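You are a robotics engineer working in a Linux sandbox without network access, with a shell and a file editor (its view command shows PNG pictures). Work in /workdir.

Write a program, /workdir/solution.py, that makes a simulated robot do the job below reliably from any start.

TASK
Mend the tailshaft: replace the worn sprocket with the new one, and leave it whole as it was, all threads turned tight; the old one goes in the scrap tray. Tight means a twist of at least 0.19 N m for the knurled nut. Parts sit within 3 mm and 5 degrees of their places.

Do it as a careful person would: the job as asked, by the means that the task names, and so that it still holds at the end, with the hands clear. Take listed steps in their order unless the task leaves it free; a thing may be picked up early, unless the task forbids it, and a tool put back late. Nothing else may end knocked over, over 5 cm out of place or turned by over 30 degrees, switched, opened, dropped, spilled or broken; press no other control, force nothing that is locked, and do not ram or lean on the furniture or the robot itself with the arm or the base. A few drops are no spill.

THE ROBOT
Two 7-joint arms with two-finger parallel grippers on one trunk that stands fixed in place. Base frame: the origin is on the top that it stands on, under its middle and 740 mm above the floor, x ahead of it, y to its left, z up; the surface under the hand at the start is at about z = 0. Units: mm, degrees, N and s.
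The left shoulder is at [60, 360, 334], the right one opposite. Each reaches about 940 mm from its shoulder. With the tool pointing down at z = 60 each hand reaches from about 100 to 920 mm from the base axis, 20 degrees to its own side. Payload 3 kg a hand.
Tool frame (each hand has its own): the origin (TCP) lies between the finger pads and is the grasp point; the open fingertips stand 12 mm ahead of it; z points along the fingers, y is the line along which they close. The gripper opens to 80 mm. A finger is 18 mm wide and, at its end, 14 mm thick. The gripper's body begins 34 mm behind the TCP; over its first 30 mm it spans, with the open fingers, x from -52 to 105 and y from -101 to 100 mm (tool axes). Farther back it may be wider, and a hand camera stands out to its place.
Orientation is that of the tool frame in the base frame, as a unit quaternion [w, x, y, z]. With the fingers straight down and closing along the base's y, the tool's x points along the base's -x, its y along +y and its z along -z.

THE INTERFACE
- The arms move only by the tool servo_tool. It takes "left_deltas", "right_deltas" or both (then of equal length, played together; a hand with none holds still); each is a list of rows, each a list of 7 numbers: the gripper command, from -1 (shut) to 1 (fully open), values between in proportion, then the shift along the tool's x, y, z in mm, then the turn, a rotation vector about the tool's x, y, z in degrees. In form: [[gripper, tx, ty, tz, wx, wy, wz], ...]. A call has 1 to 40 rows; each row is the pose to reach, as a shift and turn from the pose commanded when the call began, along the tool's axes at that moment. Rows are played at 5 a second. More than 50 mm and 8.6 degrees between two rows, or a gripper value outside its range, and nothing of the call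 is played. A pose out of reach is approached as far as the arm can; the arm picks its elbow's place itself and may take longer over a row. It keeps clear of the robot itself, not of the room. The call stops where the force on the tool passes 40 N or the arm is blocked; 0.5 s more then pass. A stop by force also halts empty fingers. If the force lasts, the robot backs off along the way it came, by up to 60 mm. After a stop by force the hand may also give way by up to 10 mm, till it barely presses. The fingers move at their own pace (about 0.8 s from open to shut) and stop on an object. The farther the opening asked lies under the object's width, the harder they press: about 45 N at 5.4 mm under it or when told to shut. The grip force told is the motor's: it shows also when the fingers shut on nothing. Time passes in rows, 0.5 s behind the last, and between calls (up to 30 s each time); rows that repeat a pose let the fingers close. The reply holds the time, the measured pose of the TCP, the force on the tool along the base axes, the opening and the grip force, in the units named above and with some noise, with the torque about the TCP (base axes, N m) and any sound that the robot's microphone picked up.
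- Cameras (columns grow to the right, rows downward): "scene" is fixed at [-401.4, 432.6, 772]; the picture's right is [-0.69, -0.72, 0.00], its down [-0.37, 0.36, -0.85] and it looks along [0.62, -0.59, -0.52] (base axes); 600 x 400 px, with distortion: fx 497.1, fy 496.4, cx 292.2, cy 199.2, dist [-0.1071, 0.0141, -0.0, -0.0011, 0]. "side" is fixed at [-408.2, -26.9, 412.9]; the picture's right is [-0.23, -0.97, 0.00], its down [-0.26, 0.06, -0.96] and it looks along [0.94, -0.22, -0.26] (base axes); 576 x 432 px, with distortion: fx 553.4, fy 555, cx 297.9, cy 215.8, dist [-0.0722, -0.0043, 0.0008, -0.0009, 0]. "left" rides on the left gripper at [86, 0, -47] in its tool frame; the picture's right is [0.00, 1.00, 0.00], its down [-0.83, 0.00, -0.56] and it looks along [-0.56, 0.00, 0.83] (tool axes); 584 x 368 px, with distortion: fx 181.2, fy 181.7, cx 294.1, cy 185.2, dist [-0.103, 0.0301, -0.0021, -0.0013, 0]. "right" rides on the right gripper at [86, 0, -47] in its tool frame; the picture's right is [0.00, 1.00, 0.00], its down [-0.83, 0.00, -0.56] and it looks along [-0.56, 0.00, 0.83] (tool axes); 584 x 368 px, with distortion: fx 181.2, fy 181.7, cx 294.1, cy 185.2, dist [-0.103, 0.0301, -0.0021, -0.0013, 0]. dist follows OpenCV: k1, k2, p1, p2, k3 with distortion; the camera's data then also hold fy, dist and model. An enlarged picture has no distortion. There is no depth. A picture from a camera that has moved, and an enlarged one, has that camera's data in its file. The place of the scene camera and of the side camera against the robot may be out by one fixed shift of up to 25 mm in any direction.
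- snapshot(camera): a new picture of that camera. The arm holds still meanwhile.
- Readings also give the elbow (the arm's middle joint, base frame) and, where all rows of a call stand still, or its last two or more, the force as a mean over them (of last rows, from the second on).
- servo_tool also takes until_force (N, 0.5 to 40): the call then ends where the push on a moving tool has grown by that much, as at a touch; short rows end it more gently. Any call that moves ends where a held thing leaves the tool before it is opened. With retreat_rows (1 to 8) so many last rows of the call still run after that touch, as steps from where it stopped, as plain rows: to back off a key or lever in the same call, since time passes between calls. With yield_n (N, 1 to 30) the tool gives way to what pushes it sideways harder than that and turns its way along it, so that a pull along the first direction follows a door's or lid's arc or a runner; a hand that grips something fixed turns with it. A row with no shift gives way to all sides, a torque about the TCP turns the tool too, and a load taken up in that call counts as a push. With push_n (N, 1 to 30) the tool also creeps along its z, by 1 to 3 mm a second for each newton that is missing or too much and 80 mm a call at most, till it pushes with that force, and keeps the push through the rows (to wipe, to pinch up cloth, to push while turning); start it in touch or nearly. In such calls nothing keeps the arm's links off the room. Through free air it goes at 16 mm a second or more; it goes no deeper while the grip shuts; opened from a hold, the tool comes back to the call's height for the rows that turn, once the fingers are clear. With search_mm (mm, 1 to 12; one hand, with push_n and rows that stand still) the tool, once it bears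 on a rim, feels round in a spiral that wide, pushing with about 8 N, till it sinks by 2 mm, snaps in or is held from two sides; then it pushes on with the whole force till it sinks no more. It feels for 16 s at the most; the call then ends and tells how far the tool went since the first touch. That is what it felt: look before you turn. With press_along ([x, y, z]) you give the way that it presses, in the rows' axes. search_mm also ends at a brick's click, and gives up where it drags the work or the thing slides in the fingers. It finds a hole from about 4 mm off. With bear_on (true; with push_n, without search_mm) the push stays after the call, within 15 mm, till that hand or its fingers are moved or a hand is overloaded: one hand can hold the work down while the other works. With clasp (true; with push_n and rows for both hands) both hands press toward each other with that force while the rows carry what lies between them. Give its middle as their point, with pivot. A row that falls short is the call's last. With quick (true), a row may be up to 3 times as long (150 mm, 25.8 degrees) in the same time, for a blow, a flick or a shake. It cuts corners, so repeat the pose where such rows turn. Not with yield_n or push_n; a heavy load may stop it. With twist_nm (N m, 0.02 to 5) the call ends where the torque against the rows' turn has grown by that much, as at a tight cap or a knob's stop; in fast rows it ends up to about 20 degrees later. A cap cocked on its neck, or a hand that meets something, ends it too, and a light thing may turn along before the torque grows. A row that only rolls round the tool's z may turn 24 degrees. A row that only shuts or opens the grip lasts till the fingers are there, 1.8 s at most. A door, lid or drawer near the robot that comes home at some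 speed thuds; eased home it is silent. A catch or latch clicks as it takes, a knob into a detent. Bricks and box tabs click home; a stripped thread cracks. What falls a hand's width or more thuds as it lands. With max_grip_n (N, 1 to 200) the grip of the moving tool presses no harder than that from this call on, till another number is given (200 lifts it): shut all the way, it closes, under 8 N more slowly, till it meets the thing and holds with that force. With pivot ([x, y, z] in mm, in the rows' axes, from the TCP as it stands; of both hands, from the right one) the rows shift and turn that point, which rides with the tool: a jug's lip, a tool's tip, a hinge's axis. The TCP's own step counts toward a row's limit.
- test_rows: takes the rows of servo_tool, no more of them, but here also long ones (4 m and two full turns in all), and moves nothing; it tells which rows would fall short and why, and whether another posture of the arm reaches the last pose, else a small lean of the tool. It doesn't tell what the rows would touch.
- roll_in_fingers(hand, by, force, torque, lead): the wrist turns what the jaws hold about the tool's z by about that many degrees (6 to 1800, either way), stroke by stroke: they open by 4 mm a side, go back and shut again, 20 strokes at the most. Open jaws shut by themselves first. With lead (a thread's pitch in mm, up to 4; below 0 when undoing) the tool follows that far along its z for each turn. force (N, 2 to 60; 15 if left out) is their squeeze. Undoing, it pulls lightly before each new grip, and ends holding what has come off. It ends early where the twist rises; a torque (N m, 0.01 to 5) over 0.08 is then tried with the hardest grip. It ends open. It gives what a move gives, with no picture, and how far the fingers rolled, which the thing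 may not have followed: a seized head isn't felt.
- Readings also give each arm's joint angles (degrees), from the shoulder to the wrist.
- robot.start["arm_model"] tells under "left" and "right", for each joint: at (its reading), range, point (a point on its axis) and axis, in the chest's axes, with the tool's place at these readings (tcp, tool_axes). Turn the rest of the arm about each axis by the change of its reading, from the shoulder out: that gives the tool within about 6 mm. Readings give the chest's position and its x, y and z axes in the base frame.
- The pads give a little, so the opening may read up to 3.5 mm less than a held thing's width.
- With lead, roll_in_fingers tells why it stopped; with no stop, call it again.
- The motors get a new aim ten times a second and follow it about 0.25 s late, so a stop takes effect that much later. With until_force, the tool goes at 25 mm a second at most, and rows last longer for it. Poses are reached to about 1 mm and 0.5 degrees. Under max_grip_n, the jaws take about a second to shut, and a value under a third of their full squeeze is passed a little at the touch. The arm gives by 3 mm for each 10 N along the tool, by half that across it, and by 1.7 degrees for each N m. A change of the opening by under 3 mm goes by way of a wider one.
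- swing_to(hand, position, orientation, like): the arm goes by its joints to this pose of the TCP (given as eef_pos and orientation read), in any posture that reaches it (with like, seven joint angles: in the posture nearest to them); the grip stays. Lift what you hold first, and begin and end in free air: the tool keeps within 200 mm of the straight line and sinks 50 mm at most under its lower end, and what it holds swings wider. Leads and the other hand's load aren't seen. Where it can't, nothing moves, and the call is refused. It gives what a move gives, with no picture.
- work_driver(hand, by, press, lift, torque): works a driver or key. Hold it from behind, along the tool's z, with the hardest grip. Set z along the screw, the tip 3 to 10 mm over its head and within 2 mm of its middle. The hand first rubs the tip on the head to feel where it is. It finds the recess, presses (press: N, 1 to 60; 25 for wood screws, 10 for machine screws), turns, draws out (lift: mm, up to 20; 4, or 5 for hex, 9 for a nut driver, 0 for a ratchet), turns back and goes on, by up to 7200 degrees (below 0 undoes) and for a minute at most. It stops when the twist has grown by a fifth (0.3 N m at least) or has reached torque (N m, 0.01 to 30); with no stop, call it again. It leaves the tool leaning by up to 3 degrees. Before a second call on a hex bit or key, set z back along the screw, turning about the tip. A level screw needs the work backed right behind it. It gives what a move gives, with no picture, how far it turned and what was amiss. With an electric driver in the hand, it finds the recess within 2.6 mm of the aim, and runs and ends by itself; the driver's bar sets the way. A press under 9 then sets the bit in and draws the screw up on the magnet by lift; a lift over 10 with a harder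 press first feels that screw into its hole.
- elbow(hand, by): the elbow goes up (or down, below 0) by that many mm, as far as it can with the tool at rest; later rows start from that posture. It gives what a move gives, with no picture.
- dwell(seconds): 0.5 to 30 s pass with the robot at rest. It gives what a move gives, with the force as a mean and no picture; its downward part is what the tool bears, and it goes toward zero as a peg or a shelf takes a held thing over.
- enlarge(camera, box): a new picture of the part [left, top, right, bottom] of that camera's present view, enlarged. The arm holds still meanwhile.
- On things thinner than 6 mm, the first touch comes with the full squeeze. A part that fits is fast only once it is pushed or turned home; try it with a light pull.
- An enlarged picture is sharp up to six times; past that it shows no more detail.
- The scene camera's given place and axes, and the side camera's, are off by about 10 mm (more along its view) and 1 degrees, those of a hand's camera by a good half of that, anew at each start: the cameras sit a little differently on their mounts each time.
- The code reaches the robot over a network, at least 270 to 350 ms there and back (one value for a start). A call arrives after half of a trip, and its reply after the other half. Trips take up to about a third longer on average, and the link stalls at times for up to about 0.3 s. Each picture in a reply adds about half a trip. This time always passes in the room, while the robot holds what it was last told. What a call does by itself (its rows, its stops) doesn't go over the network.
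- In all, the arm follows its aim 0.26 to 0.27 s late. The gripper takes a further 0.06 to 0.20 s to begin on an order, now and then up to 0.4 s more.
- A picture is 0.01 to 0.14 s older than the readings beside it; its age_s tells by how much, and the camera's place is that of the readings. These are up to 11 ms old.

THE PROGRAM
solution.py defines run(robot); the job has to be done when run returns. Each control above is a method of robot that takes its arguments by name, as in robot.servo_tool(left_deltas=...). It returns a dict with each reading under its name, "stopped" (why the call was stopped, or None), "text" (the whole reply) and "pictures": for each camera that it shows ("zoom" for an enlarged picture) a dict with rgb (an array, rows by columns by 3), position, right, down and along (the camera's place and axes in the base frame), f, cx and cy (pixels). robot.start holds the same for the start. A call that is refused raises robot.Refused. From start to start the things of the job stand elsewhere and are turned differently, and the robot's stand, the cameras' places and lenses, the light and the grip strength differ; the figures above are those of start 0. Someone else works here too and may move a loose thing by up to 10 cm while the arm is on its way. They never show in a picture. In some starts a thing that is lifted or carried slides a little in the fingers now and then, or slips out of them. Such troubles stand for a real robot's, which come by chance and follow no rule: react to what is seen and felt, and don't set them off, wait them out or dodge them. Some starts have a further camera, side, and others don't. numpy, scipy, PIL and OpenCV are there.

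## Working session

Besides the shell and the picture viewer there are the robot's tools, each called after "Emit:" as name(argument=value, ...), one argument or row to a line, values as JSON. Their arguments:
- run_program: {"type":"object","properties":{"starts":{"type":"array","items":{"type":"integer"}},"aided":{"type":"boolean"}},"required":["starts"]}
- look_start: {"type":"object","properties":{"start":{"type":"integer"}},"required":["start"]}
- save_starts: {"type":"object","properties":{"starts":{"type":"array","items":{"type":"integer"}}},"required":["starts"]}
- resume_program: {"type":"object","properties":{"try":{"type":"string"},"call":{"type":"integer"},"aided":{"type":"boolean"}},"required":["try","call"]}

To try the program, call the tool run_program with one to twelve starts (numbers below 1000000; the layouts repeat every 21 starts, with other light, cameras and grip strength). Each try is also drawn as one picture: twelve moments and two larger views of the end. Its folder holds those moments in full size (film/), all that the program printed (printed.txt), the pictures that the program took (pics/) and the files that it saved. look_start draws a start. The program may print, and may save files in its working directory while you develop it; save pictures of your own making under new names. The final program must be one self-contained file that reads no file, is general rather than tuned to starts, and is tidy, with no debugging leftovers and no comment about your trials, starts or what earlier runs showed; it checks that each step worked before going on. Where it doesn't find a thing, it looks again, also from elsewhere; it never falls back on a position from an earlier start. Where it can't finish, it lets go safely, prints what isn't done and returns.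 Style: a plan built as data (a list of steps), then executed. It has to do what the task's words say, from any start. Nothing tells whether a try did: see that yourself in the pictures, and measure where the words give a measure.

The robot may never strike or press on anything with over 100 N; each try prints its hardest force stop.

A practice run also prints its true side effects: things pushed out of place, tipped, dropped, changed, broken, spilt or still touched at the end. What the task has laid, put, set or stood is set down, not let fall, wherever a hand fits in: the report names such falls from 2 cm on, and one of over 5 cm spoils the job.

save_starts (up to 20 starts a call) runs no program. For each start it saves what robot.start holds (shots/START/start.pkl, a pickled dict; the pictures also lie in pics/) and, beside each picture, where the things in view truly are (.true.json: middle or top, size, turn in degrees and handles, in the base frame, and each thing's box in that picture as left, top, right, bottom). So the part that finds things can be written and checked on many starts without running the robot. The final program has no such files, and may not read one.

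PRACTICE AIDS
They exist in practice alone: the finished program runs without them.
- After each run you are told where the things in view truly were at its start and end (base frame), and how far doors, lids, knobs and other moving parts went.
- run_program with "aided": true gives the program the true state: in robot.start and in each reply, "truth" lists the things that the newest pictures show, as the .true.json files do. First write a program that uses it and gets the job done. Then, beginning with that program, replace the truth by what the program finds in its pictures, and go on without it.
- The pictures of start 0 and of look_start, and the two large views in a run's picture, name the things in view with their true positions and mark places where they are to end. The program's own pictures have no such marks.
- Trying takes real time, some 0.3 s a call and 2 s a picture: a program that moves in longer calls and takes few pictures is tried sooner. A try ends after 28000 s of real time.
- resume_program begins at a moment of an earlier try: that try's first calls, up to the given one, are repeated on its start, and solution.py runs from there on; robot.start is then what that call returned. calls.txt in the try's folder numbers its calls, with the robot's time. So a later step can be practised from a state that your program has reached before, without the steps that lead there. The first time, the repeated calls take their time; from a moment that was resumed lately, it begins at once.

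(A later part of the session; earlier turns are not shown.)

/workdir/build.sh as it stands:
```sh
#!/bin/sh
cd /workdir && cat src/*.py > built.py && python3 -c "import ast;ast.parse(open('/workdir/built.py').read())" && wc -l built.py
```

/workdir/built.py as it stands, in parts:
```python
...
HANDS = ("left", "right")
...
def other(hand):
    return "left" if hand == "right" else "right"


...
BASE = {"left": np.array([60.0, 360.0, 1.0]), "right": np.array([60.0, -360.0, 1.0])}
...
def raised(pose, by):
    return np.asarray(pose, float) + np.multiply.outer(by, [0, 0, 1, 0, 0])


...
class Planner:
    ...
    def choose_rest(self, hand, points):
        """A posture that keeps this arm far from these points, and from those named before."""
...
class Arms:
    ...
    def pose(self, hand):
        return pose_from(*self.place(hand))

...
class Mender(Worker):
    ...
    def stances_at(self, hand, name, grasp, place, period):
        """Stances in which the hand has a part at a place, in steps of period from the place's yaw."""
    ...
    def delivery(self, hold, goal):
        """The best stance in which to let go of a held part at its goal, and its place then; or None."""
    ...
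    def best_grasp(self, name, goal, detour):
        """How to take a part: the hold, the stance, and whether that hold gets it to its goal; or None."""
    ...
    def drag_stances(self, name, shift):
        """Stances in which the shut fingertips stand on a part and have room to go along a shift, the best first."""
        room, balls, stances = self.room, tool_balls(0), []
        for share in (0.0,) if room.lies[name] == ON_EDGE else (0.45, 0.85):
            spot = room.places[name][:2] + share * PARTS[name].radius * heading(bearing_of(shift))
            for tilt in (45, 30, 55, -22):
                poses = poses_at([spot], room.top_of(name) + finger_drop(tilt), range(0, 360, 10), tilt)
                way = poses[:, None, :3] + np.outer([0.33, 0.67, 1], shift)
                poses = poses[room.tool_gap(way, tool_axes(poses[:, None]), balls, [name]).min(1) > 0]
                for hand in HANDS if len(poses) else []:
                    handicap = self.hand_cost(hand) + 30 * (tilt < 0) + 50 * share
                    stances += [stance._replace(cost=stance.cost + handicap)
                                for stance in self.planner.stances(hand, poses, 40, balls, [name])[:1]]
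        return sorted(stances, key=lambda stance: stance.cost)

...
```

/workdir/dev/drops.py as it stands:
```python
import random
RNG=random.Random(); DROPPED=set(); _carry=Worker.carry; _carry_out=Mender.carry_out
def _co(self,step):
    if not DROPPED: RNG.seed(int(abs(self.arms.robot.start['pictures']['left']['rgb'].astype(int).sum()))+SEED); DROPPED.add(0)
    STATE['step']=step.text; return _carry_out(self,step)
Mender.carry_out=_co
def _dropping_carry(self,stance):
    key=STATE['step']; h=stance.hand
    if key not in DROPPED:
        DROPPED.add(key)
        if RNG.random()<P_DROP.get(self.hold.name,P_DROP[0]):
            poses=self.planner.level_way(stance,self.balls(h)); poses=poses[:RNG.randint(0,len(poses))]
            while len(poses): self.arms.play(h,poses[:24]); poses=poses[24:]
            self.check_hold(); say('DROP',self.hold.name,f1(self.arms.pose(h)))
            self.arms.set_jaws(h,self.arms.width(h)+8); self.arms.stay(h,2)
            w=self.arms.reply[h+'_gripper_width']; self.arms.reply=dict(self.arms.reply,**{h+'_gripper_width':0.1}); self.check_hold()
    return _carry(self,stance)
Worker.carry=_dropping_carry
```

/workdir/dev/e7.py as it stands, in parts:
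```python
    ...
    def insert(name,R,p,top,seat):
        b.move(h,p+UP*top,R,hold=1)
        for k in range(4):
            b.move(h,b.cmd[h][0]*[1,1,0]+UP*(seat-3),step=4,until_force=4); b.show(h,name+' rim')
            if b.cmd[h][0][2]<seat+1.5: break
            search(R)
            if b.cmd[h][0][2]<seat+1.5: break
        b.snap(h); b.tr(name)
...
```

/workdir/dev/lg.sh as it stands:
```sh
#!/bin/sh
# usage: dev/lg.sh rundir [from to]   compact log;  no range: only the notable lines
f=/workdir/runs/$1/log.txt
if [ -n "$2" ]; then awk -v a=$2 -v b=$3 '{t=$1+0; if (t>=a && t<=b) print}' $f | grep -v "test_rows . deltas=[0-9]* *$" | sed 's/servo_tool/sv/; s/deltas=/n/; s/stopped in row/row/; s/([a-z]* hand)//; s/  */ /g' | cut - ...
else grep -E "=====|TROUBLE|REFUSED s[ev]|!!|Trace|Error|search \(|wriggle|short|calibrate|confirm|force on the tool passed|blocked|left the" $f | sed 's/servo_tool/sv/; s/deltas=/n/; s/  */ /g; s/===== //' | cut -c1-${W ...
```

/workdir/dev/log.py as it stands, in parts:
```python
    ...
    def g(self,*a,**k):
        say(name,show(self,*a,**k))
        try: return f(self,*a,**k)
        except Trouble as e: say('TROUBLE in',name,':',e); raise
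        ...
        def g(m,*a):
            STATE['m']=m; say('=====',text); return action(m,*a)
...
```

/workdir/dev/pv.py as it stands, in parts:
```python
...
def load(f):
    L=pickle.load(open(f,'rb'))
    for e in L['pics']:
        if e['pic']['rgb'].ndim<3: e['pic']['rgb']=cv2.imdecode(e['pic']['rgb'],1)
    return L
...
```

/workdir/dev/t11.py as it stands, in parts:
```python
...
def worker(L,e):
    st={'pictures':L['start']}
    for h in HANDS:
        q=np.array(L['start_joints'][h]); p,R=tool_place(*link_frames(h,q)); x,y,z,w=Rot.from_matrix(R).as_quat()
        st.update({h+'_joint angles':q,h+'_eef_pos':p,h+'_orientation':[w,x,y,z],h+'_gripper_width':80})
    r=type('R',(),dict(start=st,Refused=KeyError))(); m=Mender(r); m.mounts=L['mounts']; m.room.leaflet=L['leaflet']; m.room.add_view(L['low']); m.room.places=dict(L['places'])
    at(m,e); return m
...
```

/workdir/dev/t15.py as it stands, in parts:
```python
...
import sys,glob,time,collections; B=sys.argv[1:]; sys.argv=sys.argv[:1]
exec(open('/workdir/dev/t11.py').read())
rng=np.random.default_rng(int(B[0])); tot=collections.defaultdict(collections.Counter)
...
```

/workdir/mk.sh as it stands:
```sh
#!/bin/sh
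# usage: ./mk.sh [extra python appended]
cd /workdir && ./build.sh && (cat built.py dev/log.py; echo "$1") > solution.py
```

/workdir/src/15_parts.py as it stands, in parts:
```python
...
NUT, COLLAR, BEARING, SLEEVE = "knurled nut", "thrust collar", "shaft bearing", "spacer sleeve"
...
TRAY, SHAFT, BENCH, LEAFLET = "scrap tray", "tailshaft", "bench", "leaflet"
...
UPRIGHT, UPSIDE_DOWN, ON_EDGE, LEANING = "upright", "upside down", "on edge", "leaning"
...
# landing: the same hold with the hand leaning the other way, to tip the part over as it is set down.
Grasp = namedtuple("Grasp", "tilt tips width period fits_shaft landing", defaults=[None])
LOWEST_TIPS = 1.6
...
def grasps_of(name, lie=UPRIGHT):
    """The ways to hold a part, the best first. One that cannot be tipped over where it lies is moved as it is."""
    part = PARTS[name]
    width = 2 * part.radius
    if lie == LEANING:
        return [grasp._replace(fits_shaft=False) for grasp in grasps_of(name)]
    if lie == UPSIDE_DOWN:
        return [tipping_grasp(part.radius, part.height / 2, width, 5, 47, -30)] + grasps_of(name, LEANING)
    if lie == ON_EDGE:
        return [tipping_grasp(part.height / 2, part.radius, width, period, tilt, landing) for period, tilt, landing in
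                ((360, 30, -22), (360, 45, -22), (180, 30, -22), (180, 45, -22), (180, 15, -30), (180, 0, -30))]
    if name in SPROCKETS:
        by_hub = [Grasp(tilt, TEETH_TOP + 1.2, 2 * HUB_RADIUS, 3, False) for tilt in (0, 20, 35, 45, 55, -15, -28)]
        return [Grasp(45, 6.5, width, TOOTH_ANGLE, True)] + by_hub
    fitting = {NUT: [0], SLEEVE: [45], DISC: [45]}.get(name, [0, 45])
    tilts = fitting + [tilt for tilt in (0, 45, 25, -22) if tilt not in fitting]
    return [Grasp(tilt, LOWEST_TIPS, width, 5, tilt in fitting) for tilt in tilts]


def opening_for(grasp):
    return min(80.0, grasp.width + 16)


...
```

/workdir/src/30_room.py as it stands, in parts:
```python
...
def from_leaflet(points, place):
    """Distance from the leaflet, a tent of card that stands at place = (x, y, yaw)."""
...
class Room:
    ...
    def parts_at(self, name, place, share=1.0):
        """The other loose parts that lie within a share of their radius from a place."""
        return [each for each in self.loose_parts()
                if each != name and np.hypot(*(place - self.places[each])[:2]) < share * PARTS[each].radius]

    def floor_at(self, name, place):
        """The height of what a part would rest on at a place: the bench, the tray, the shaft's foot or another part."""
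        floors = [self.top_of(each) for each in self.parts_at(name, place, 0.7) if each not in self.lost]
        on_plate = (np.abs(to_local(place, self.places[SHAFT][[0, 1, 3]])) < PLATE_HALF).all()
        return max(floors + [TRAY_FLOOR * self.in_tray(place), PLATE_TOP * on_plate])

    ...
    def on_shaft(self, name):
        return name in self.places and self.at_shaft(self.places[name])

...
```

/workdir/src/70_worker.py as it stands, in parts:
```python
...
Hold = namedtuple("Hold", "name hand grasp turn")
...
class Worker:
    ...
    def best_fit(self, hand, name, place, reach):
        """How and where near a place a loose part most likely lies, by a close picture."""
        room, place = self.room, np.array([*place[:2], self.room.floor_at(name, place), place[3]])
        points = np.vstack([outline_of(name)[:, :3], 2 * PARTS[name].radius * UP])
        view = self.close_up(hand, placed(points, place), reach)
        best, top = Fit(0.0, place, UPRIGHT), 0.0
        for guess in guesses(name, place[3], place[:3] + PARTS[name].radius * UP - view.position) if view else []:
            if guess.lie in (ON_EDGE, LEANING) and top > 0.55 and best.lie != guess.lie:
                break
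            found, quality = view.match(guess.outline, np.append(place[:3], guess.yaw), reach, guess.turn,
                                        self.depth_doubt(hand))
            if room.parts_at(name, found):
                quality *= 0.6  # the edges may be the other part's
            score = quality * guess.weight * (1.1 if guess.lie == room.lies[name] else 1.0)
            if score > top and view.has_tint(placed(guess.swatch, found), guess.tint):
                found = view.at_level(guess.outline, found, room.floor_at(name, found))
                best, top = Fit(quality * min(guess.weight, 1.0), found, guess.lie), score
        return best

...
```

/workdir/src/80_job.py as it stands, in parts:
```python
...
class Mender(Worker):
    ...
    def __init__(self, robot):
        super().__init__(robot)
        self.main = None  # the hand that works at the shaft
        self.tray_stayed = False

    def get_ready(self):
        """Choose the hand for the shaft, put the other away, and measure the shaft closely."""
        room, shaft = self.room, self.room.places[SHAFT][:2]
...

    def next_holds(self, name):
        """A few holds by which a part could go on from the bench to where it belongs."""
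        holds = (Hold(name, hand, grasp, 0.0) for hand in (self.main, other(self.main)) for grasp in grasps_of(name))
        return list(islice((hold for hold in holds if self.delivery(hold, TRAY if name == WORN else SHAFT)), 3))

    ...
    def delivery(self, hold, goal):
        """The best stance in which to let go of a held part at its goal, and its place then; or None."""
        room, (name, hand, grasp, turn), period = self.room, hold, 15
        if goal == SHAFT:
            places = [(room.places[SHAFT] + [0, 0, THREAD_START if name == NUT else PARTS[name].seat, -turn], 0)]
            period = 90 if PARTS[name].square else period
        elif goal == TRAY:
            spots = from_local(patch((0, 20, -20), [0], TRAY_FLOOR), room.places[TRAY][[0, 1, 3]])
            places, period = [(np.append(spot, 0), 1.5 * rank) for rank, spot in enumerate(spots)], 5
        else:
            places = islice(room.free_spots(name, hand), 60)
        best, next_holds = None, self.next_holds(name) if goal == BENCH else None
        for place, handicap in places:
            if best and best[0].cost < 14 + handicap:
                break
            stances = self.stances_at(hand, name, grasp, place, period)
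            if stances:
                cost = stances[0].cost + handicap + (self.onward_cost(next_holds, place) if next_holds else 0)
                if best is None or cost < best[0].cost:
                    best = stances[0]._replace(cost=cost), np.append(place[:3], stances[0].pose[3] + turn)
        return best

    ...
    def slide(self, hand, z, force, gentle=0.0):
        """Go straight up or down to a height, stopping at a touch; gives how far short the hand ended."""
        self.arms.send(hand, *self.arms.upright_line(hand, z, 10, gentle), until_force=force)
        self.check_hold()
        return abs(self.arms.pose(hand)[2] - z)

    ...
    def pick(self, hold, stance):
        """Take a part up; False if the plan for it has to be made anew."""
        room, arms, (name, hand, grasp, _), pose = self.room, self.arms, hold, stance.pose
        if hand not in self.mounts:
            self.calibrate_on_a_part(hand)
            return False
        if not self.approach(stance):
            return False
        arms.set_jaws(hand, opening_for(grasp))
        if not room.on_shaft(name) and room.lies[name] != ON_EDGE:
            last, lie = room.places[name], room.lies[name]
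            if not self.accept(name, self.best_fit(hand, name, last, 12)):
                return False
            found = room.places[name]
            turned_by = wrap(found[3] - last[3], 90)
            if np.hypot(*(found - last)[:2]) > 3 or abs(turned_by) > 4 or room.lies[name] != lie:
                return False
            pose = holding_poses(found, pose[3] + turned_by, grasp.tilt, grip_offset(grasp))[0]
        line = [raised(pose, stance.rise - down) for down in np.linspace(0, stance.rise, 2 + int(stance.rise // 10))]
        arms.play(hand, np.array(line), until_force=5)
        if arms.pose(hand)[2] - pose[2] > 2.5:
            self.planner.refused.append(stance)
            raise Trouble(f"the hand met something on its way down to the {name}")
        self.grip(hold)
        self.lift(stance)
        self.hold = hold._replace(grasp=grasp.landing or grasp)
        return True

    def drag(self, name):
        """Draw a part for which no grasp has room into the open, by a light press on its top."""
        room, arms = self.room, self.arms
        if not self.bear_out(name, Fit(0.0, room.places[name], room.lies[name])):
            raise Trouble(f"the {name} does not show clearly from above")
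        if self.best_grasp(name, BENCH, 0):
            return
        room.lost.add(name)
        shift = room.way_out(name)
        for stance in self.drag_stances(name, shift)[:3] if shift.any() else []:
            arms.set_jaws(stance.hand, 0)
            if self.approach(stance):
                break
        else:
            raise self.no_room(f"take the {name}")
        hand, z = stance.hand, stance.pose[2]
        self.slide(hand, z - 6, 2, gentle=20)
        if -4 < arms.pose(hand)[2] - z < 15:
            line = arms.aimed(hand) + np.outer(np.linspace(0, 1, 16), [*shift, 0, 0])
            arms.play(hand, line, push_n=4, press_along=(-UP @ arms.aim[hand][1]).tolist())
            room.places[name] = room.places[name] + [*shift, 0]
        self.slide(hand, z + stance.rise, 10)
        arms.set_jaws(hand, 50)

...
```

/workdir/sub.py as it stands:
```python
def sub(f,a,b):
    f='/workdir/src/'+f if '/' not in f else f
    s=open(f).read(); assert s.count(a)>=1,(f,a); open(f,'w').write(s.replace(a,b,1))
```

```bash
cd /workdir; python3 - <<'EOF'
import sys
sys.path.insert(0,'/workdir')
from sub import sub
sub('80_job.py', '''    def next_holds(self, name):
        """A few holds by which a part could go on from the bench to where it belongs."""
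        holds =''', '''    def next_holds(self, name, holder):
        """A few holds by which a part could go on from the bench to where it belongs."""
        if self.room.lies[name] == UPSIDE_DOWN:
            return [Hold(name, holder, grasps_of(name, UPSIDE_DOWN)[0], 0.0)]
        holds =''')
sub('80_job.py', 'self.next_holds(name) if', 'self.next_holds(name, hand) if')
sub('15_parts.py', '''Grasp = namedtuple("Grasp", "tilt tips width period fits_shaft landing", defaults=[None])''',
'''# slack: how much wider than the part the jaws open.
Grasp = namedtuple("Grasp", "tilt tips width period fits_shaft landing slack", defaults=[None, 16])''')
sub('15_parts.py', '''    return [Grasp(tilt, LOWEST_TIPS, width, 5, tilt in fitting) for tilt in tilts]
''', '''    narrow = [Grasp(tilt, 6 if name == NUT else LOWEST_TIPS, width, 5, False, slack=7) for tilt in (0, 25, 45)]
    return [Grasp(tilt, LOWEST_TIPS, width, 5, tilt in fitting) for tilt in tilts] + narrow
''')
sub('15_parts.py', 'grasp.width + 16)', 'grasp.width + grasp.slack)')
sub('30_room.py', '''    def floor_at(self''', '''    def overlaps(self, name, place):
        """Whether a place for a part lies on another part, or within the leaflet."""
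        return bool(self.parts_at(name, place)) or self.leaflet is not None and from_leaflet(place, self.leaflet) < 0

    def floor_at(self''')
sub('70_worker.py', '''            if room.parts_at(name, found):
                quality *= 0.6  # the edges may be the other part's
''', '''            if room.overlaps(name, found):
                quality *= 0.6  # the edges may be the other thing's
''')
sub('80_job.py', '''        hand, z = stance.hand, stance.pose[2]
        self.slide(hand, z - 6, 2, gentle=20)
''', '''        hand, z = stance.hand, stance.pose[2]
        self.planner.refused.append(stance)  # should the part not follow, the next try goes another way
        self.slide(hand, z - 6, 2, gentle=20)
''')
sub('80_job.py', '''        self.tray_stayed = False

''', '''        self.tray_stayed = False
        self.doubts = 0  # how often in a row a last look at a part has disagreed with the one before

''')
sub('80_job.py', '''        if not room.on_shaft(name) and room.lies[name] != ON_EDGE:
            last, lie = room.places[name], room.lies[name]
''', '''        if not room.on_shaft(name) and room.lies[name] != ON_EDGE and self.doubts < 4:
            last, lie, self.doubts = room.places[name], room.lies[name], self.doubts + 1
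''')
sub('80_job.py', '''        line = [raised(pose, stance.rise - down)''', '''        self.doubts = 0
        line = [raised(pose, stance.rise - down)''')
EOF
./build.sh; cat dev/t15.py; head -c 1500 dev/pv.py
```

```text
2019 built.py
# offline: tight places: plain grasp (G), near-side grasp (N), drags (number), none (-)
import sys,glob,time,collections; B=sys.argv[1:]; sys.argv=sys.argv[:1]
exec(open('/workdir/dev/t11.py').read())
rng=np.random.default_rng(int(B[0])); tot=collections.defaultdict(collections.Counter)
def can(m,name,near):
    return any(m.stances_at(h,name,g,m.room.places[name],max(g.period,10)) for h in HANDS for g in grasps_of(name) if bool(getattr(g,'beyond',0))==near)
for f in B[1:]:
    L=load(f); m=worker(L,dict(L['pics'][0],joints={h:np.array(L['start_joints'][h]) for h in HANDS})); room=m.room; S=room.places[SHAFT].copy(); room.places={TRAY:room.places[TRAY]}; room.set_shaft(S[:2],S[3]); room.places[NEW]=room.places.pop(WORN)
    for h in HANDS: m.planner.choose_rest(h,np.array([[*S[:2],200],[*S[:2],450],[*(S[:2]+BASE[other(h)][:2])/2,550],[*room.places[TRAY][:2],300]]))
    m.main=min(filter(None,[m.planner.roll(h,[*S[:2],128],30)[0] for h in HANDS]),key=lambda s:s.cost).hand; full=dict(room.places); out=[]
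    for kind in ['tray','plate','byplate','robot','robot','leaflet']*2:
        name=rng.choice(OVER_SPROCKET+(NEW,)); r=PARTS[name].radius; room.places={k:v for k,v in full.items() if k not in PARTS or PARTS[k].seat<PARTS[name].seat}; room.leaflet_margin=3
        for _ in range(20000):
            p=np.array([rng.uniform(-60,600),rng.uniform(-500,500),0,0]); d=np.hypot(*(p-S)[:2]); sol=beside_solids(p[None,:3],room.solids()).min(); lf=from_leaflet(p[:3],room.leaflet) if room.leaflet is not None else 99
            if d>380 or on_grid(room.off_bench,p[None,:3])[0]>-20: continue
            fl=room.floor_at(name,p)
            if {'tray':fl==4 and sol>r,'plate':fl==10 and d>22+r,'byplate':d<130 and r<sol<r+8,'robot':r<on_grid(room.under_robot,p[None,:3])[0]<r+40 and sol>r,'leaflet':r<lf<r+20 and sol>r}[kind]: break
        else: continue
        p[2]=fl; room.places[name]=p; res='G' if can(m,name,False) else 'N' if can(m,name,True) else ''
        if res!='G':
            for k in range(1,5):
                sh=room.way_out(name); st=m.drag_stances(name,sh) if sh.any() else []
                if not st: res+='-'; break
                q=room.places[name]+[*0.9*sh,0]; q[2]=room.floor_at(name,q); room.places[name]=q
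                if can(m,name,False): res+=str(k); break
            else: res+='-'
        tot[kind][res]+=1
        if '-' in res: out.append(f'{kind} {name[-6:]} {p[:2].round()} {res} k{k}')
    print(f[-15:-4],S[:2].round(),out,flush=True)
for k,v in tot.items(): print(k,dict(v))
# usage: python3 dev/pv.py log.pkl cols width i j k ...   -> viz/a.png with the matched outlines
import sys,pickle
exec(open('/workdir/built.py').read())
np.set_printoptions(precision=1,suppress=True,linewidth=160)
def load(f):
    L=pickle.load(open(f,'rb'))
    for e in L['pics']:
        if e['pic']['rgb'].ndim<3: e['pic']['rgb']=cv2.imdecode(e['pic']['rgb'],1)
    return L
def view_of(e):
    v=View(e['pic'],np.zeros(6),e.get('screens',MAST_BALLS))
    if 'campos' in e: v.position,v.axes=e['campos'],e['camaxes']
    return v
def tile(e,i,w,marks=True,gamma=0.7):
    im=(255*(e['pic']['rgb'][...,::-1]/255.)**gamma).astype('u1').copy(); v=view_of(e)
    if e['matches'] and marks:
        n,p0,p,q,a=max(e['matches'],key=lambda m:m[3]); P=placed(outline_of(n)[:,:3],p)
        for u,s in zip(v.pixels(P),v.sees(P)): cv2.circle(im,tuple(np.clip(u,-9,9999).round().astype(int).tolist()),2,(0,255,0) if s else (0,0,255),-1)
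        cv2.putText(im,f'{n} {q:.2f}',(60,25),0,.8,(0,255,255),2)
    cv2.putText(im,str(i),(5,25),0,.8,(0,255,255),2)
    return cv2.resize(im,(w,int(w*368/584)),interpolation=cv2.INTER_AREA)
def montage(T,cols,out='/workdir/viz/a.png'):
    T=T+[0*T[0]]*(-len(T)%cols); cv2.imwrite(out,np.vstack([np.hstack(T[i:i+cols]) for i in range(0,len(T),cols)]))
if __name__=='__main__' and len(sys.argv)>4:
    L=load(sys.argv[1]); montage([tile(L['pics'][int(i)],i,int(sys.argv[3])) for i in sys.argv[4:]],int(sys.argv[2]))
```

```bash
cd /workdir; python3 - <<'EOF'
import sys
sys.path.insert(0,'/workdir')
from sub import sub
sub('15_parts.py', '6 if name == NUT else LOWEST_TIPS', 'LOWEST_TIPS')
EOF
./build.sh; cat > dev/t18.py <<'EOF'
import sys; B=sys.argv[1:]; sys.argv=sys.argv[:1]
exec(open('/workdir/dev/t11.py').read())
def setup(f,main):
    L=load(f); m=worker(L,dict(L['pics'][0],joints={h:np.array(L['start_joints'][h]) for h in HANDS})); room=m.room; S=room.places[SHAFT].copy()
    for h in HANDS: m.planner.choose_rest(h,np.array([[*S[:2],200],[*S[:2],450],[*(S[:2]+BASE[other(h)][:2])/2,550],[*room.places[TRAY][:2],300]]))
    m.main=main; print({k:v.round() for k,v in room.places.items()},room.leaflet); return m,room
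m,room=setup('data/k/038_start0.pkl','left')
room.lies[NUT]=UPSIDE_DOWN
for p in ([318.6,-167,0,0],[420,-180,0,0]):
    room.places[NUT]=np.array(p,float)
    print(p,[(h,g.tilt,g.slack,len(m.stances_at(h,NUT,g,room.places[NUT],5))) for h in HANDS for g in grasps_of(NUT,UPSIDE_DOWN)])
hold=Hold(NUT,'left',grasps_of(NUT,UPSIDE_DOWN)[1],0.0); del room.places[NUT]
st,pl=m.delivery(hold,BENCH); print(pl,st.cost); room.places[NUT]=pl; print(m.best_grasp(NUT,BENCH,45)[0])
m,room=setup('data/k/038_start2.pkl','left')
for p in ([229,-159,0,0],[226,-152,0,0],[217,-161,0,0]):
    room.places[NUT]=np.array(p,float)
    print(p,[(h,g.tilt,g.slack,len(m.stances_at(h,NUT,g,room.places[NUT],5))) for h in HANDS for g in grasps_of(NUT)])
EOF
python3 dev/t18.py; python3 dev/where.py 038_start2 NUT 756 800
```

```text
2019 built.py
{'scrap tray': array([ 360., -300.,    0.,  139.]), 'tailshaft': array([ 221., -201.,    0.,  -44.]), 'new sprocket': array([ 293., -101.,    0.,   23.]), 'thrust collar': array([ 221., -201.,  106.,  -44.]), 'shaft bearing': array([ 221., -201.,   94.,  -44.]), 'spacer sleeve': array([ 221., -201.,   78.,  -44.]), 'guide disc': array([ 221., -201.,   66.,  -44.]), 'worn sprocket': array([ 221., -201.,   38.,  -44.]), 'knurled nut': array([ 420., -179.,    0.,   60.])} [506.   13.7 298.2]
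[318.6, -167, 0, 0] [('left', 47, 16, 0), ('left', 0, 16, 15), ('left', 45, 16, 0), ('left', 25, 16, 4), ('left', -22, 16, 8), ('left', 0, 7, 18), ('left', 25, 7, 6), ('left', 45, 7, 0), ('right', 47, 16, 0), ('right', 0, 16, 15), ('right', 45, 16, 0), ('right', 25, 16, 4), ('right', -22, 16, 8), ('right', 0, 7, 18), ('right', 25, 7, 6), ('right', 45, 7, 0)]
[420, -180, 0, 0] [('left', 47, 16, 0), ('left', 0, 16, 24), ('left', 45, 16, 0), ('left', 25, 16, 16), ('left', -22, 16, 10), ('left', 0, 7, 24), ('left', 25, 7, 16), ('left', 45, 7, 0), ('right', 47, 16, 0), ('right', 0, 16, 24), ('right', 45, 16, 0), ('right', 25, 16, 16), ('right', -22, 16, 10), ('right', 0, 7, 24), ('right', 25, 7, 16), ('right', 45, 7, 0)]
[280.  40.   0. 165.] 34.22404235830239
Hold(name='knurled nut', hand='left', grasp=Grasp(tilt=47, tips=1.6, width=35.2, period=5, fits_shaft=False, landing=Grasp(tilt=-30, tips=np.float64(8.86513940398412), width=35.2, period=5, fits_shaft=False, landing=None, slack=16), slack=16), turn=np.float64(-265.0))
{'scrap tray': array([ 251., -270.,    0.,  119.]), 'tailshaft': array([ 151., -132.,    0.,  -44.]), 'worn sprocket': array([ 254., -278.,    4.,   35.]), 'new sprocket': array([ 151., -132.,   38.,   46.]), 'guide disc': array([ 151., -132.,   66.,  -44.]), 'spacer sleeve': array([ 151., -132.,   78.,  196.]), 'shaft bearing': array([ 151., -132.,   94.,  -44.]), 'thrust collar': array([ 151., -132.,  106.,  241.]), 'knurled nut': array([ 151., -132.,  114.,  -44.])} [440.  -10.  334.6]
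[229, -159, 0, 0] [('left', 0, 16, 0), ('left', 45, 16, 0), ('left', 25, 16, 0), ('left', -22, 16, 0), ('left', 0, 7, 0), ('left', 25, 7, 0), ('left', 45, 7, 0), ('right', 0, 16, 0), ('right', 45, 16, 0), ('right', 25, 16, 0), ('right', -22, 16, 0), ('right', 0, 7, 0), ('right', 25, 7, 0), ('right', 45, 7, 0)]
[226, -152, 0, 0] [('left', 0, 16, 0), ('left', 45, 16, 0), ('left', 25, 16, 0), ('left', -22, 16, 0), ('left', 0, 7, 0), ('left', 25, 7, 0), ('left', 45, 7, 0), ('right', 0, 16, 0), ('right', 45, 16, 0), ('right', 25, 16, 0), ('right', -22, 16, 0), ('right', 0, 7, 0), ('right', 25, 7, 0), ('right', 45, 7, 0)]
[217, -161, 0, 0] [('left', 0, 16, 0), ('left', 45, 16, 0), ('left', 25, 16, 0), ('left', -22, 16, 0), ('left', 0, 7, 0), ('left', 25, 7, 0), ('left', 45, 7, 0), ('right', 0, 16, 0), ('right', 45, 16, 0), ('right', 25, 16, 0), ('right', -22, 16, 0), ('right', 0, 7, 0), ('right', 25, 7, 0), ('right', 45, 7, 0)]
/workdir/data/k/038_start2.pkl {'name': 'knurled nut', 'centre': [227.0, -153.0, 8.0], 'size': [36.0, 36.0, 15.0], 'yaw': -120.0, 'tilt': 0, 'foot_top_z': [0.0, 15.0]}
[(47, np.float64(0.9)), (48, np.float64(5.1)), (49, np.float64(4.8)), (50, np.float64(1.2)), (51, np.float64(4.8)), (52, np.float64(4.8)), (53, np.float64(1.2)), (54, np.float64(4.8))]
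```

```bash
cd /workdir; sed -i "s/bool(getattr(g,'beyond',0))==near/(g.slack==7)==near/" dev/t15.py; (timeout 500 python3 dev/t15.py 1 data/k/036_start{0,1,2,5,7,9}.pkl > /tmp/a.txt 2>&1 &  timeout 500 python3 dev/t15.py 2 data/k/036_start{11,12,13,14,16,19}.pkl > /tmp/b.txt 2>&1; wait); tail -n 5 /tmp/a.txt /tmp/b.txt | cut -c1-200
```

```text
==> /tmp/a.txt <==
tray {'G': 12}
plate {'1': 7, 'N1': 1, '-': 3, '2': 1}
byplate {'G': 10, '1': 1, '-': 1}
robot {'G': 10, '-': 8, '1': 6}
leaflet {'G': 12}

==> /tmp/b.txt <==
tray {'G': 8, '1': 3, 'N1': 1}
plate {'-': 2, 'G': 3, '1': 6, '2': 1}
byplate {'G': 6, '-': 2, '1': 4}
robot {'-': 6, '1': 8, 'G': 9, '2': 1}
leaflet {'G': 12}
```

```bash
cd /workdir; python3 - <<'EOF'
import sys
sys.path.insert(0,'/workdir')
from sub import sub
sub('15_parts.py', '''# slack: how much wider than the part the jaws open.
Grasp = namedtuple("Grasp", "tilt tips width period fits_shaft landing slack", defaults=[None, 16])''',
'''Grasp = namedtuple("Grasp", "tilt tips width period fits_shaft landing", defaults=[None])''')
sub('15_parts.py', '''    narrow = [Grasp(tilt, LOWEST_TIPS, width, 5, False, slack=7) for tilt in (0, 25, 45)]
    return [Grasp(tilt, LOWEST_TIPS, width, 5, tilt in fitting) for tilt in tilts] + narrow
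''', '''    return [Grasp(tilt, LOWEST_TIPS, width, 5, tilt in fitting) for tilt in tilts]
''')
sub('15_parts.py', 'grasp.width + grasp.slack)', 'grasp.width + 16)')
EOF
./build.sh; grep -E "push_n=4|until_force=2 " runs/038_start2/log.txt | cut -c1-125 | awk 'NR<14 || NR%12<2' ; W=200 dev/lg.sh 038_start2 1738 1752; cat dev/dragtest.py;  grep -E "push_n=4|until_force=2 |DRAG|moved" runs/037_start*/log.txt | cut -c1-170 | head -60
```

```text
2017 built.py
 768.9   #348 servo_tool l deltas=13 until_force=2 [234.7 -154.4 30.1 -149.9 30.0] w 0.0 F [0.4 -0.1 -0.1] STOP stopped in ro
 772.9   #349 servo_tool l deltas=16 push_n=4 [268.7 -120.1 15.2 -150.0 30.1] w 0.0 F [-3.2 -4.5 6.7]  
 788.8   #359 servo_tool l deltas=13 until_force=2 [234.0 -151.2 30.2 -150.0 30.0] w 0.9 F [1.1 0.3 0.4] STOP stopped in row 
 792.8   #360 servo_tool l deltas=16 push_n=4 [267.5 -118.0 15.2 -150.0 30.1] w 0.0 F [-3.0 -3.4 4.7]  
 808.8   #370 servo_tool l deltas=13 until_force=2 [231.7 -148.5 30.1 -150.1 29.7] w 0.0 F [0.9 0.6 0.7] STOP stopped in row 
 812.8   #371 servo_tool l deltas=16 push_n=4 [264.8 -115.4 15.1 -150.1 30.0] w 0.0 F [-3.5 -2.8 7.7]  
 828.9   #381 servo_tool l deltas=13 until_force=2 [232.6 -145.9 30.3 -149.8 29.9] w 0.0 F [0.8 0.3 0.9] STOP stopped in row 
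 832.9   #382 servo_tool l deltas=16 push_n=4 [265.0 -112.8 15.1 -150.1 30.2] w 0.0 F [-4.0 -4.2 5.3]  
 849.0   #392 servo_tool l deltas=13 until_force=2 [232.1 -147.7 30.0 -150.1 29.9] w 0.7 F [-0.4 0.8 1.1] STOP stopped in row
 853.0   #393 servo_tool l deltas=16 push_n=4 [265.4 -113.9 15.1 -150.4 30.1] w 0.6 F [-5.1 -2.8 9.1]  
 872.4   #404 servo_tool l deltas=13 until_force=2 [231.7 -145.3 30.2 -150.1 29.8] w 0.1 F [-0.6 0.1 1.2] STOP stopped in row
 876.4   #405 servo_tool l deltas=16 push_n=4 [264.7 -111.4 15.0 -150.2 29.9] w 0.1 F [-2.6 -1.5 1.3]  
 892.6   #415 servo_tool l deltas=13 until_force=2 [229.0 -147.2 30.3 -149.8 29.8] w 0.5 F [0.2 1.3 0.7] STOP stopped in row 
 997.4   #471 servo_tool l deltas=16 push_n=4 [266.1 -131.5 15.0 -160.2 30.3] w 0.0 F [-5.7 -1.5 7.3]  
1016.8   #483 servo_tool l deltas=13 until_force=2 [224.1 -155.5 31.9 -160.1 30.0] w 0.0 F [0.2 -0.7 -0.3] STOP stopped in ro
1121.3   #539 servo_tool l deltas=16 push_n=4 [268.5 -132.7 15.1 -160.1 30.1] w 0.1 F [-2.4 -2.5 3.0]  
1137.5   #549 servo_tool l deltas=13 until_force=2 [223.4 -159.4 30.3 -160.2 30.0] w 0.9 F [0.4 0.2 -0.3] STOP stopped in row
1237.0   #605 servo_tool l deltas=16 push_n=4 [265.1 -136.5 15.0 -170.2 30.2] w 0.3 F [-5.6 -2.2 5.7]  
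1256.6   #617 servo_tool l deltas=13 until_force=2 [223.5 -158.5 30.1 -169.8 30.1] w 0.0 F [-0.5 0.2 -0.8] STOP stopped in ro
1359.9   #673 servo_tool l deltas=16 push_n=4 [265.6 -134.3 15.0 -160.1 30.3] w 0.0 F [-5.0 -2.0 5.3]  
1376.0   #683 servo_tool l deltas=13 until_force=2 [223.4 -158.8 30.0 -169.9 29.9] w 0.0 F [-0.1 0.7 0.7] STOP stopped in row
1481.0   #739 servo_tool l deltas=16 push_n=4 [269.4 -131.6 15.3 -159.9 30.0] w 0.0 F [-1.7 -0.8 0.1]  
1500.6   #751 servo_tool l deltas=13 until_force=2 [223.7 -158.7 32.1 -160.2 30.0] w 0.1 F [0.2 -0.1 0.8] STOP stopped in row
1605.2   #807 servo_tool l deltas=16 push_n=4 [265.8 -133.2 15.0 -160.3 30.1] w 0.0 F [-4.8 -2.0 7.4]  
1622.3   #817 servo_tool l deltas=13 until_force=2 [223.8 -159.9 30.4 -170.1 30.1] w 0.8 F [-0.4 0.7 0.4] STOP stopped in row
1727.5   #873 servo_tool l deltas=16 push_n=4 [266.9 -133.0 15.1 -160.1 30.1] w 0.1 F [-3.8 -2.1 5.6]  
1747.4   #885 servo_tool l deltas=13 until_force=2 [225.5 -157.6 29.9 -160.0 29.9] w 0.0 F [1.1 0.2 1.3] STOP stopped in row 
1738.0 #880 swing_to l [218.7 -161.1 109.7 -179.9 27.9] w 66.3 F [-0.1 -0.3 -0.2] q [66, 25, 1, 119, 32, 52, 43] 
1738.0 #881 enlarge l pic 194 
1738.0 match knurled nut from [219.0 -161.1 0.0 0.0] -> [218.5 -161.5 0.0 0.0] q 0.56 true [219.0, -160.0, 9.0] yaw -156.0 tilt 6 upright
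1742.0 #882 sv l n1 [218.4 -160.9 110.1 179.8 28.0] w 0.0 F [0.2 0.0 0.6] 
1742.0 approach left [225.3 -157.5 30.2 200.0 30.0] rise 40 cost 35
1743.3 #883 swing_to l [224.7 -157.8 70.3 -159.9 29.9] w 0.0 F [-0.9 -0.5 -0.1] q [58, 28, 9, 124, 43, 40, 50] 
1747.4 #885 sv l n13 until_force=2 [225.5 -157.6 29.9 -160.0 29.9] w 0.0 F [1.1 0.2 1.3] STOP row 12 : touch 
1751.4 #886 sv l n16 push_n=4 [268.2 -133.4 29.9 -160.0 29.9] w 0.0 F [-1.5 0.2 5.3] 
def drag_test(self):
    room=self.room; hand=self.main
    for name,tilt,force,az_off in ((NUT,0,4,0),(COLLAR,45,4,180),(BEARING,0,4,90),(NEW,0,8,0),(NUT,45,3,180),(COLLAR,0,3,0),(BEARING,45,3,180),(NUT,-22,3,0),(BEARING,45,3,90)):
        try:
            self.search(name); place=room.places[name]; top=room.solids_of(name)[0][6]
            ways=heading(np.arange(0,360,15)); path=place[:2]+np.multiply.outer(np.linspace(5,45,9),ways)
            way=ways[np.argmax(np.minimum(beside_solids(path,room.solids([name])).min(-1),70).sum(0))]
            poses=poses_at([place[:2]],top+finger_drop(tilt),bearing_of(way)+az_off+np.arange(-60,61,15),tilt)
            st=self.planner.stances(hand,poses,40,tool_balls(0),[name])
            if not st or not self.approach(st[0]): print('no stance',name); continue
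            st=st[0]; self.arms.set_jaws(hand,0); self.best_fit(hand,name,place,10); before=true_of(name)
            self.slide(hand,st.pose[2]-6,2,gentle=12); here=self.arms.aimed(hand)
            line=here+np.outer(np.linspace(0,35,12),[*way,0,0,0])
            stop=self.arms.play(hand,line,push_n=force,press_along=(-UP@tool_axes(here)).tolist()); end=self.arms.pose(hand); F=self.arms.reply[hand+'_wrist_force']
            self.slide(hand,st.pose[2]+40,10); self.arms.set_jaws(hand,50); self.wide(hand)
            print(name,tilt,force,'az-way',round(float(wrap(here[3]-bearing_of(way)))),'touch',round(here[2]-st.pose[2],1),'moved',f1(end-here),F,stop,before,'->',true_of(name)); room.lost.add(name)
        except Trouble as e: print(name,e)
CUT=lambda P:P[:5]+[Step('drag test',drag_test,(),1)]
runs/037_start12/log.txt: 234.8   #96 servo_tool l deltas=10 until_force=2 [339.8 1.1 27.4 -14.9 0.0] w 0.0 F [0.3 -0.1 0.3] STOP stopped in row 9 (left hand): touch cpu 
runs/037_start12/log.txt: 236.6   #97 servo_tool l deltas=12 push_n=4 [345.0 4.5 27.3 -14.8 -0.1] w 0.0 F [0.0 -0.4 0.3] STOP stopped in row 5 (left hand): the force on t
runs/037_start12/log.txt: 254.4   #107 servo_tool l deltas=10 until_force=2 [339.5 -78.9 22.9 -135.0 45.0] w 0.0 F [0.1 -0.5 0.1] STOP stopped in row 9 (left hand): touch
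runs/037_start12/log.txt: 257.7   #108 servo_tool l deltas=12 push_n=4 [373.9 -79.2 22.8 -135.2 45.1] w 0.0 F [-1.6 0.0 4.5]  
runs/037_start12/log.txt: 286.2   #122 servo_tool l deltas=10 until_force=2 [369.5 -82.2 20.4 150.2 -0.0] w 0.0 F [0.1 0.8 0.8] STOP stopped in row 10 (left hand): touch 
runs/037_start12/log.txt: 289.6   #123 servo_tool l deltas=12 push_n=4 [404.1 -83.3 20.1 150.2 -0.0] w 0.0 F [-1.5 -0.1 5.1]  
runs/037_start12/log.txt: 313.6   #137 servo_tool l deltas=10 until_force=2 [192.9 170.0 40.1 -60.3 0.0] w 0.3 F [-0.2 -0.1 1.5] STOP stopped in row 9 (left hand): touch 
runs/037_start12/log.txt: 350.4   #154 servo_tool l deltas=10 until_force=2 [340.9 -0.6 30.1 -120.1 44.9] w 0.3 F [0.8 0.8 1.4] STOP stopped in row 9 (left hand): touch 
runs/037_start12/log.txt: 372.4   #167 servo_tool l deltas=10 until_force=2 [273.6 11.3 26.9 -119.9 45.1] w 0.0 F [1.3 0.6 0.5] STOP stopped in row 8 (left hand): touch 
runs/037_start12/log.txt: 401.3   #180 servo_tool l deltas=10 until_force=2 [257.3 36.2 26.6 89.9 -21.8] w 0.0 F [-0.7 1.1 0.9] STOP stopped in row 10 (left hand): touch 
runs/037_start5/log.txt: 243.5   #103 servo_tool l deltas=10 until_force=2 [380.5 -181.3 27.4 45.0 0.0] w 0.0 F [0.6 0.3 0.1] STOP stopped in row 9 (left hand): touch 
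runs/037_start5/log.txt: 245.5   #104 servo_tool l deltas=12 push_n=4 [391.8 -182.1 27.5 45.2 0.0] w 1.2 F [1.3 -0.3 0.1] STOP stopped in row 6 (left hand): the force on 
runs/037_start5/log.txt: 268.8   #119 servo_tool l deltas=10 until_force=2 [359.5 -1.1 22.9 60.2 45.1] w 0.0 F [-0.3 -0.7 0.6] STOP stopped in row 9 (left hand): touch 
runs/037_start5/log.txt: 272.1   #120 servo_tool l deltas=12 push_n=4 [350.5 -34.7 22.8 60.2 45.2] w 0.0 F [0.8 0.9 3.8]  
runs/037_start5/log.txt: 286.4   #130 servo_tool l deltas=10 until_force=2 [340.6 79.5 24.1 150.0 0.0] w 0.1 F [0.1 0.3 0.3] STOP stopped in row 8 (left hand): touch 
runs/037_start5/log.txt: 289.4   #131 servo_tool l deltas=12 push_n=4 [363.5 93.1 24.4 150.1 -0.0] w 14.3 F [0.0 -0.2 0.6] STOP stopped in row 11 (left hand): the force o
runs/037_start5/log.txt: 312.3   #146 servo_tool l deltas=10 until_force=2 [199.9 49.4 40.4 60.0 -0.2] w 0.0 F [-0.1 -0.5 1.1] STOP stopped in row 8 (left hand): touch 
runs/037_start5/log.txt: 330.5   #159 servo_tool l deltas=10 until_force=2 [349.9 -29.8 20.5 59.8 -0.0] w 0.0 F [0.3 -0.3 0.4] STOP stopped in row 9 (left hand): touch 
runs/037_start5/log.txt: 367.7   #181 servo_tool l deltas=10 until_force=2 [357.7 87.6 26.8 75.2 45.1] w 0.1 F [0.8 -1.0 -0.1] STOP stopped in row 9 (left hand): touch 
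```

```bash
cd /workdir; python3 - <<'EOF'
import sys
sys.path.insert(0,'/workdir')
from sub import sub
sub('80_job.py', 'else (0.45, 0.85):', 'else (0.0, 0.45, 0.85):')
EOF
./mk.sh "JPG=1; SEED=0; P_DROP={0:0.4,NUT:1.0}"; cat dev/drops.py >> solution.py; python3 -c "import ast;ast.parse(open('solution.py').read())"; awk 'length>120' built.py; cp built.py dev/built_039.py
```

```text
2017 built.py
```

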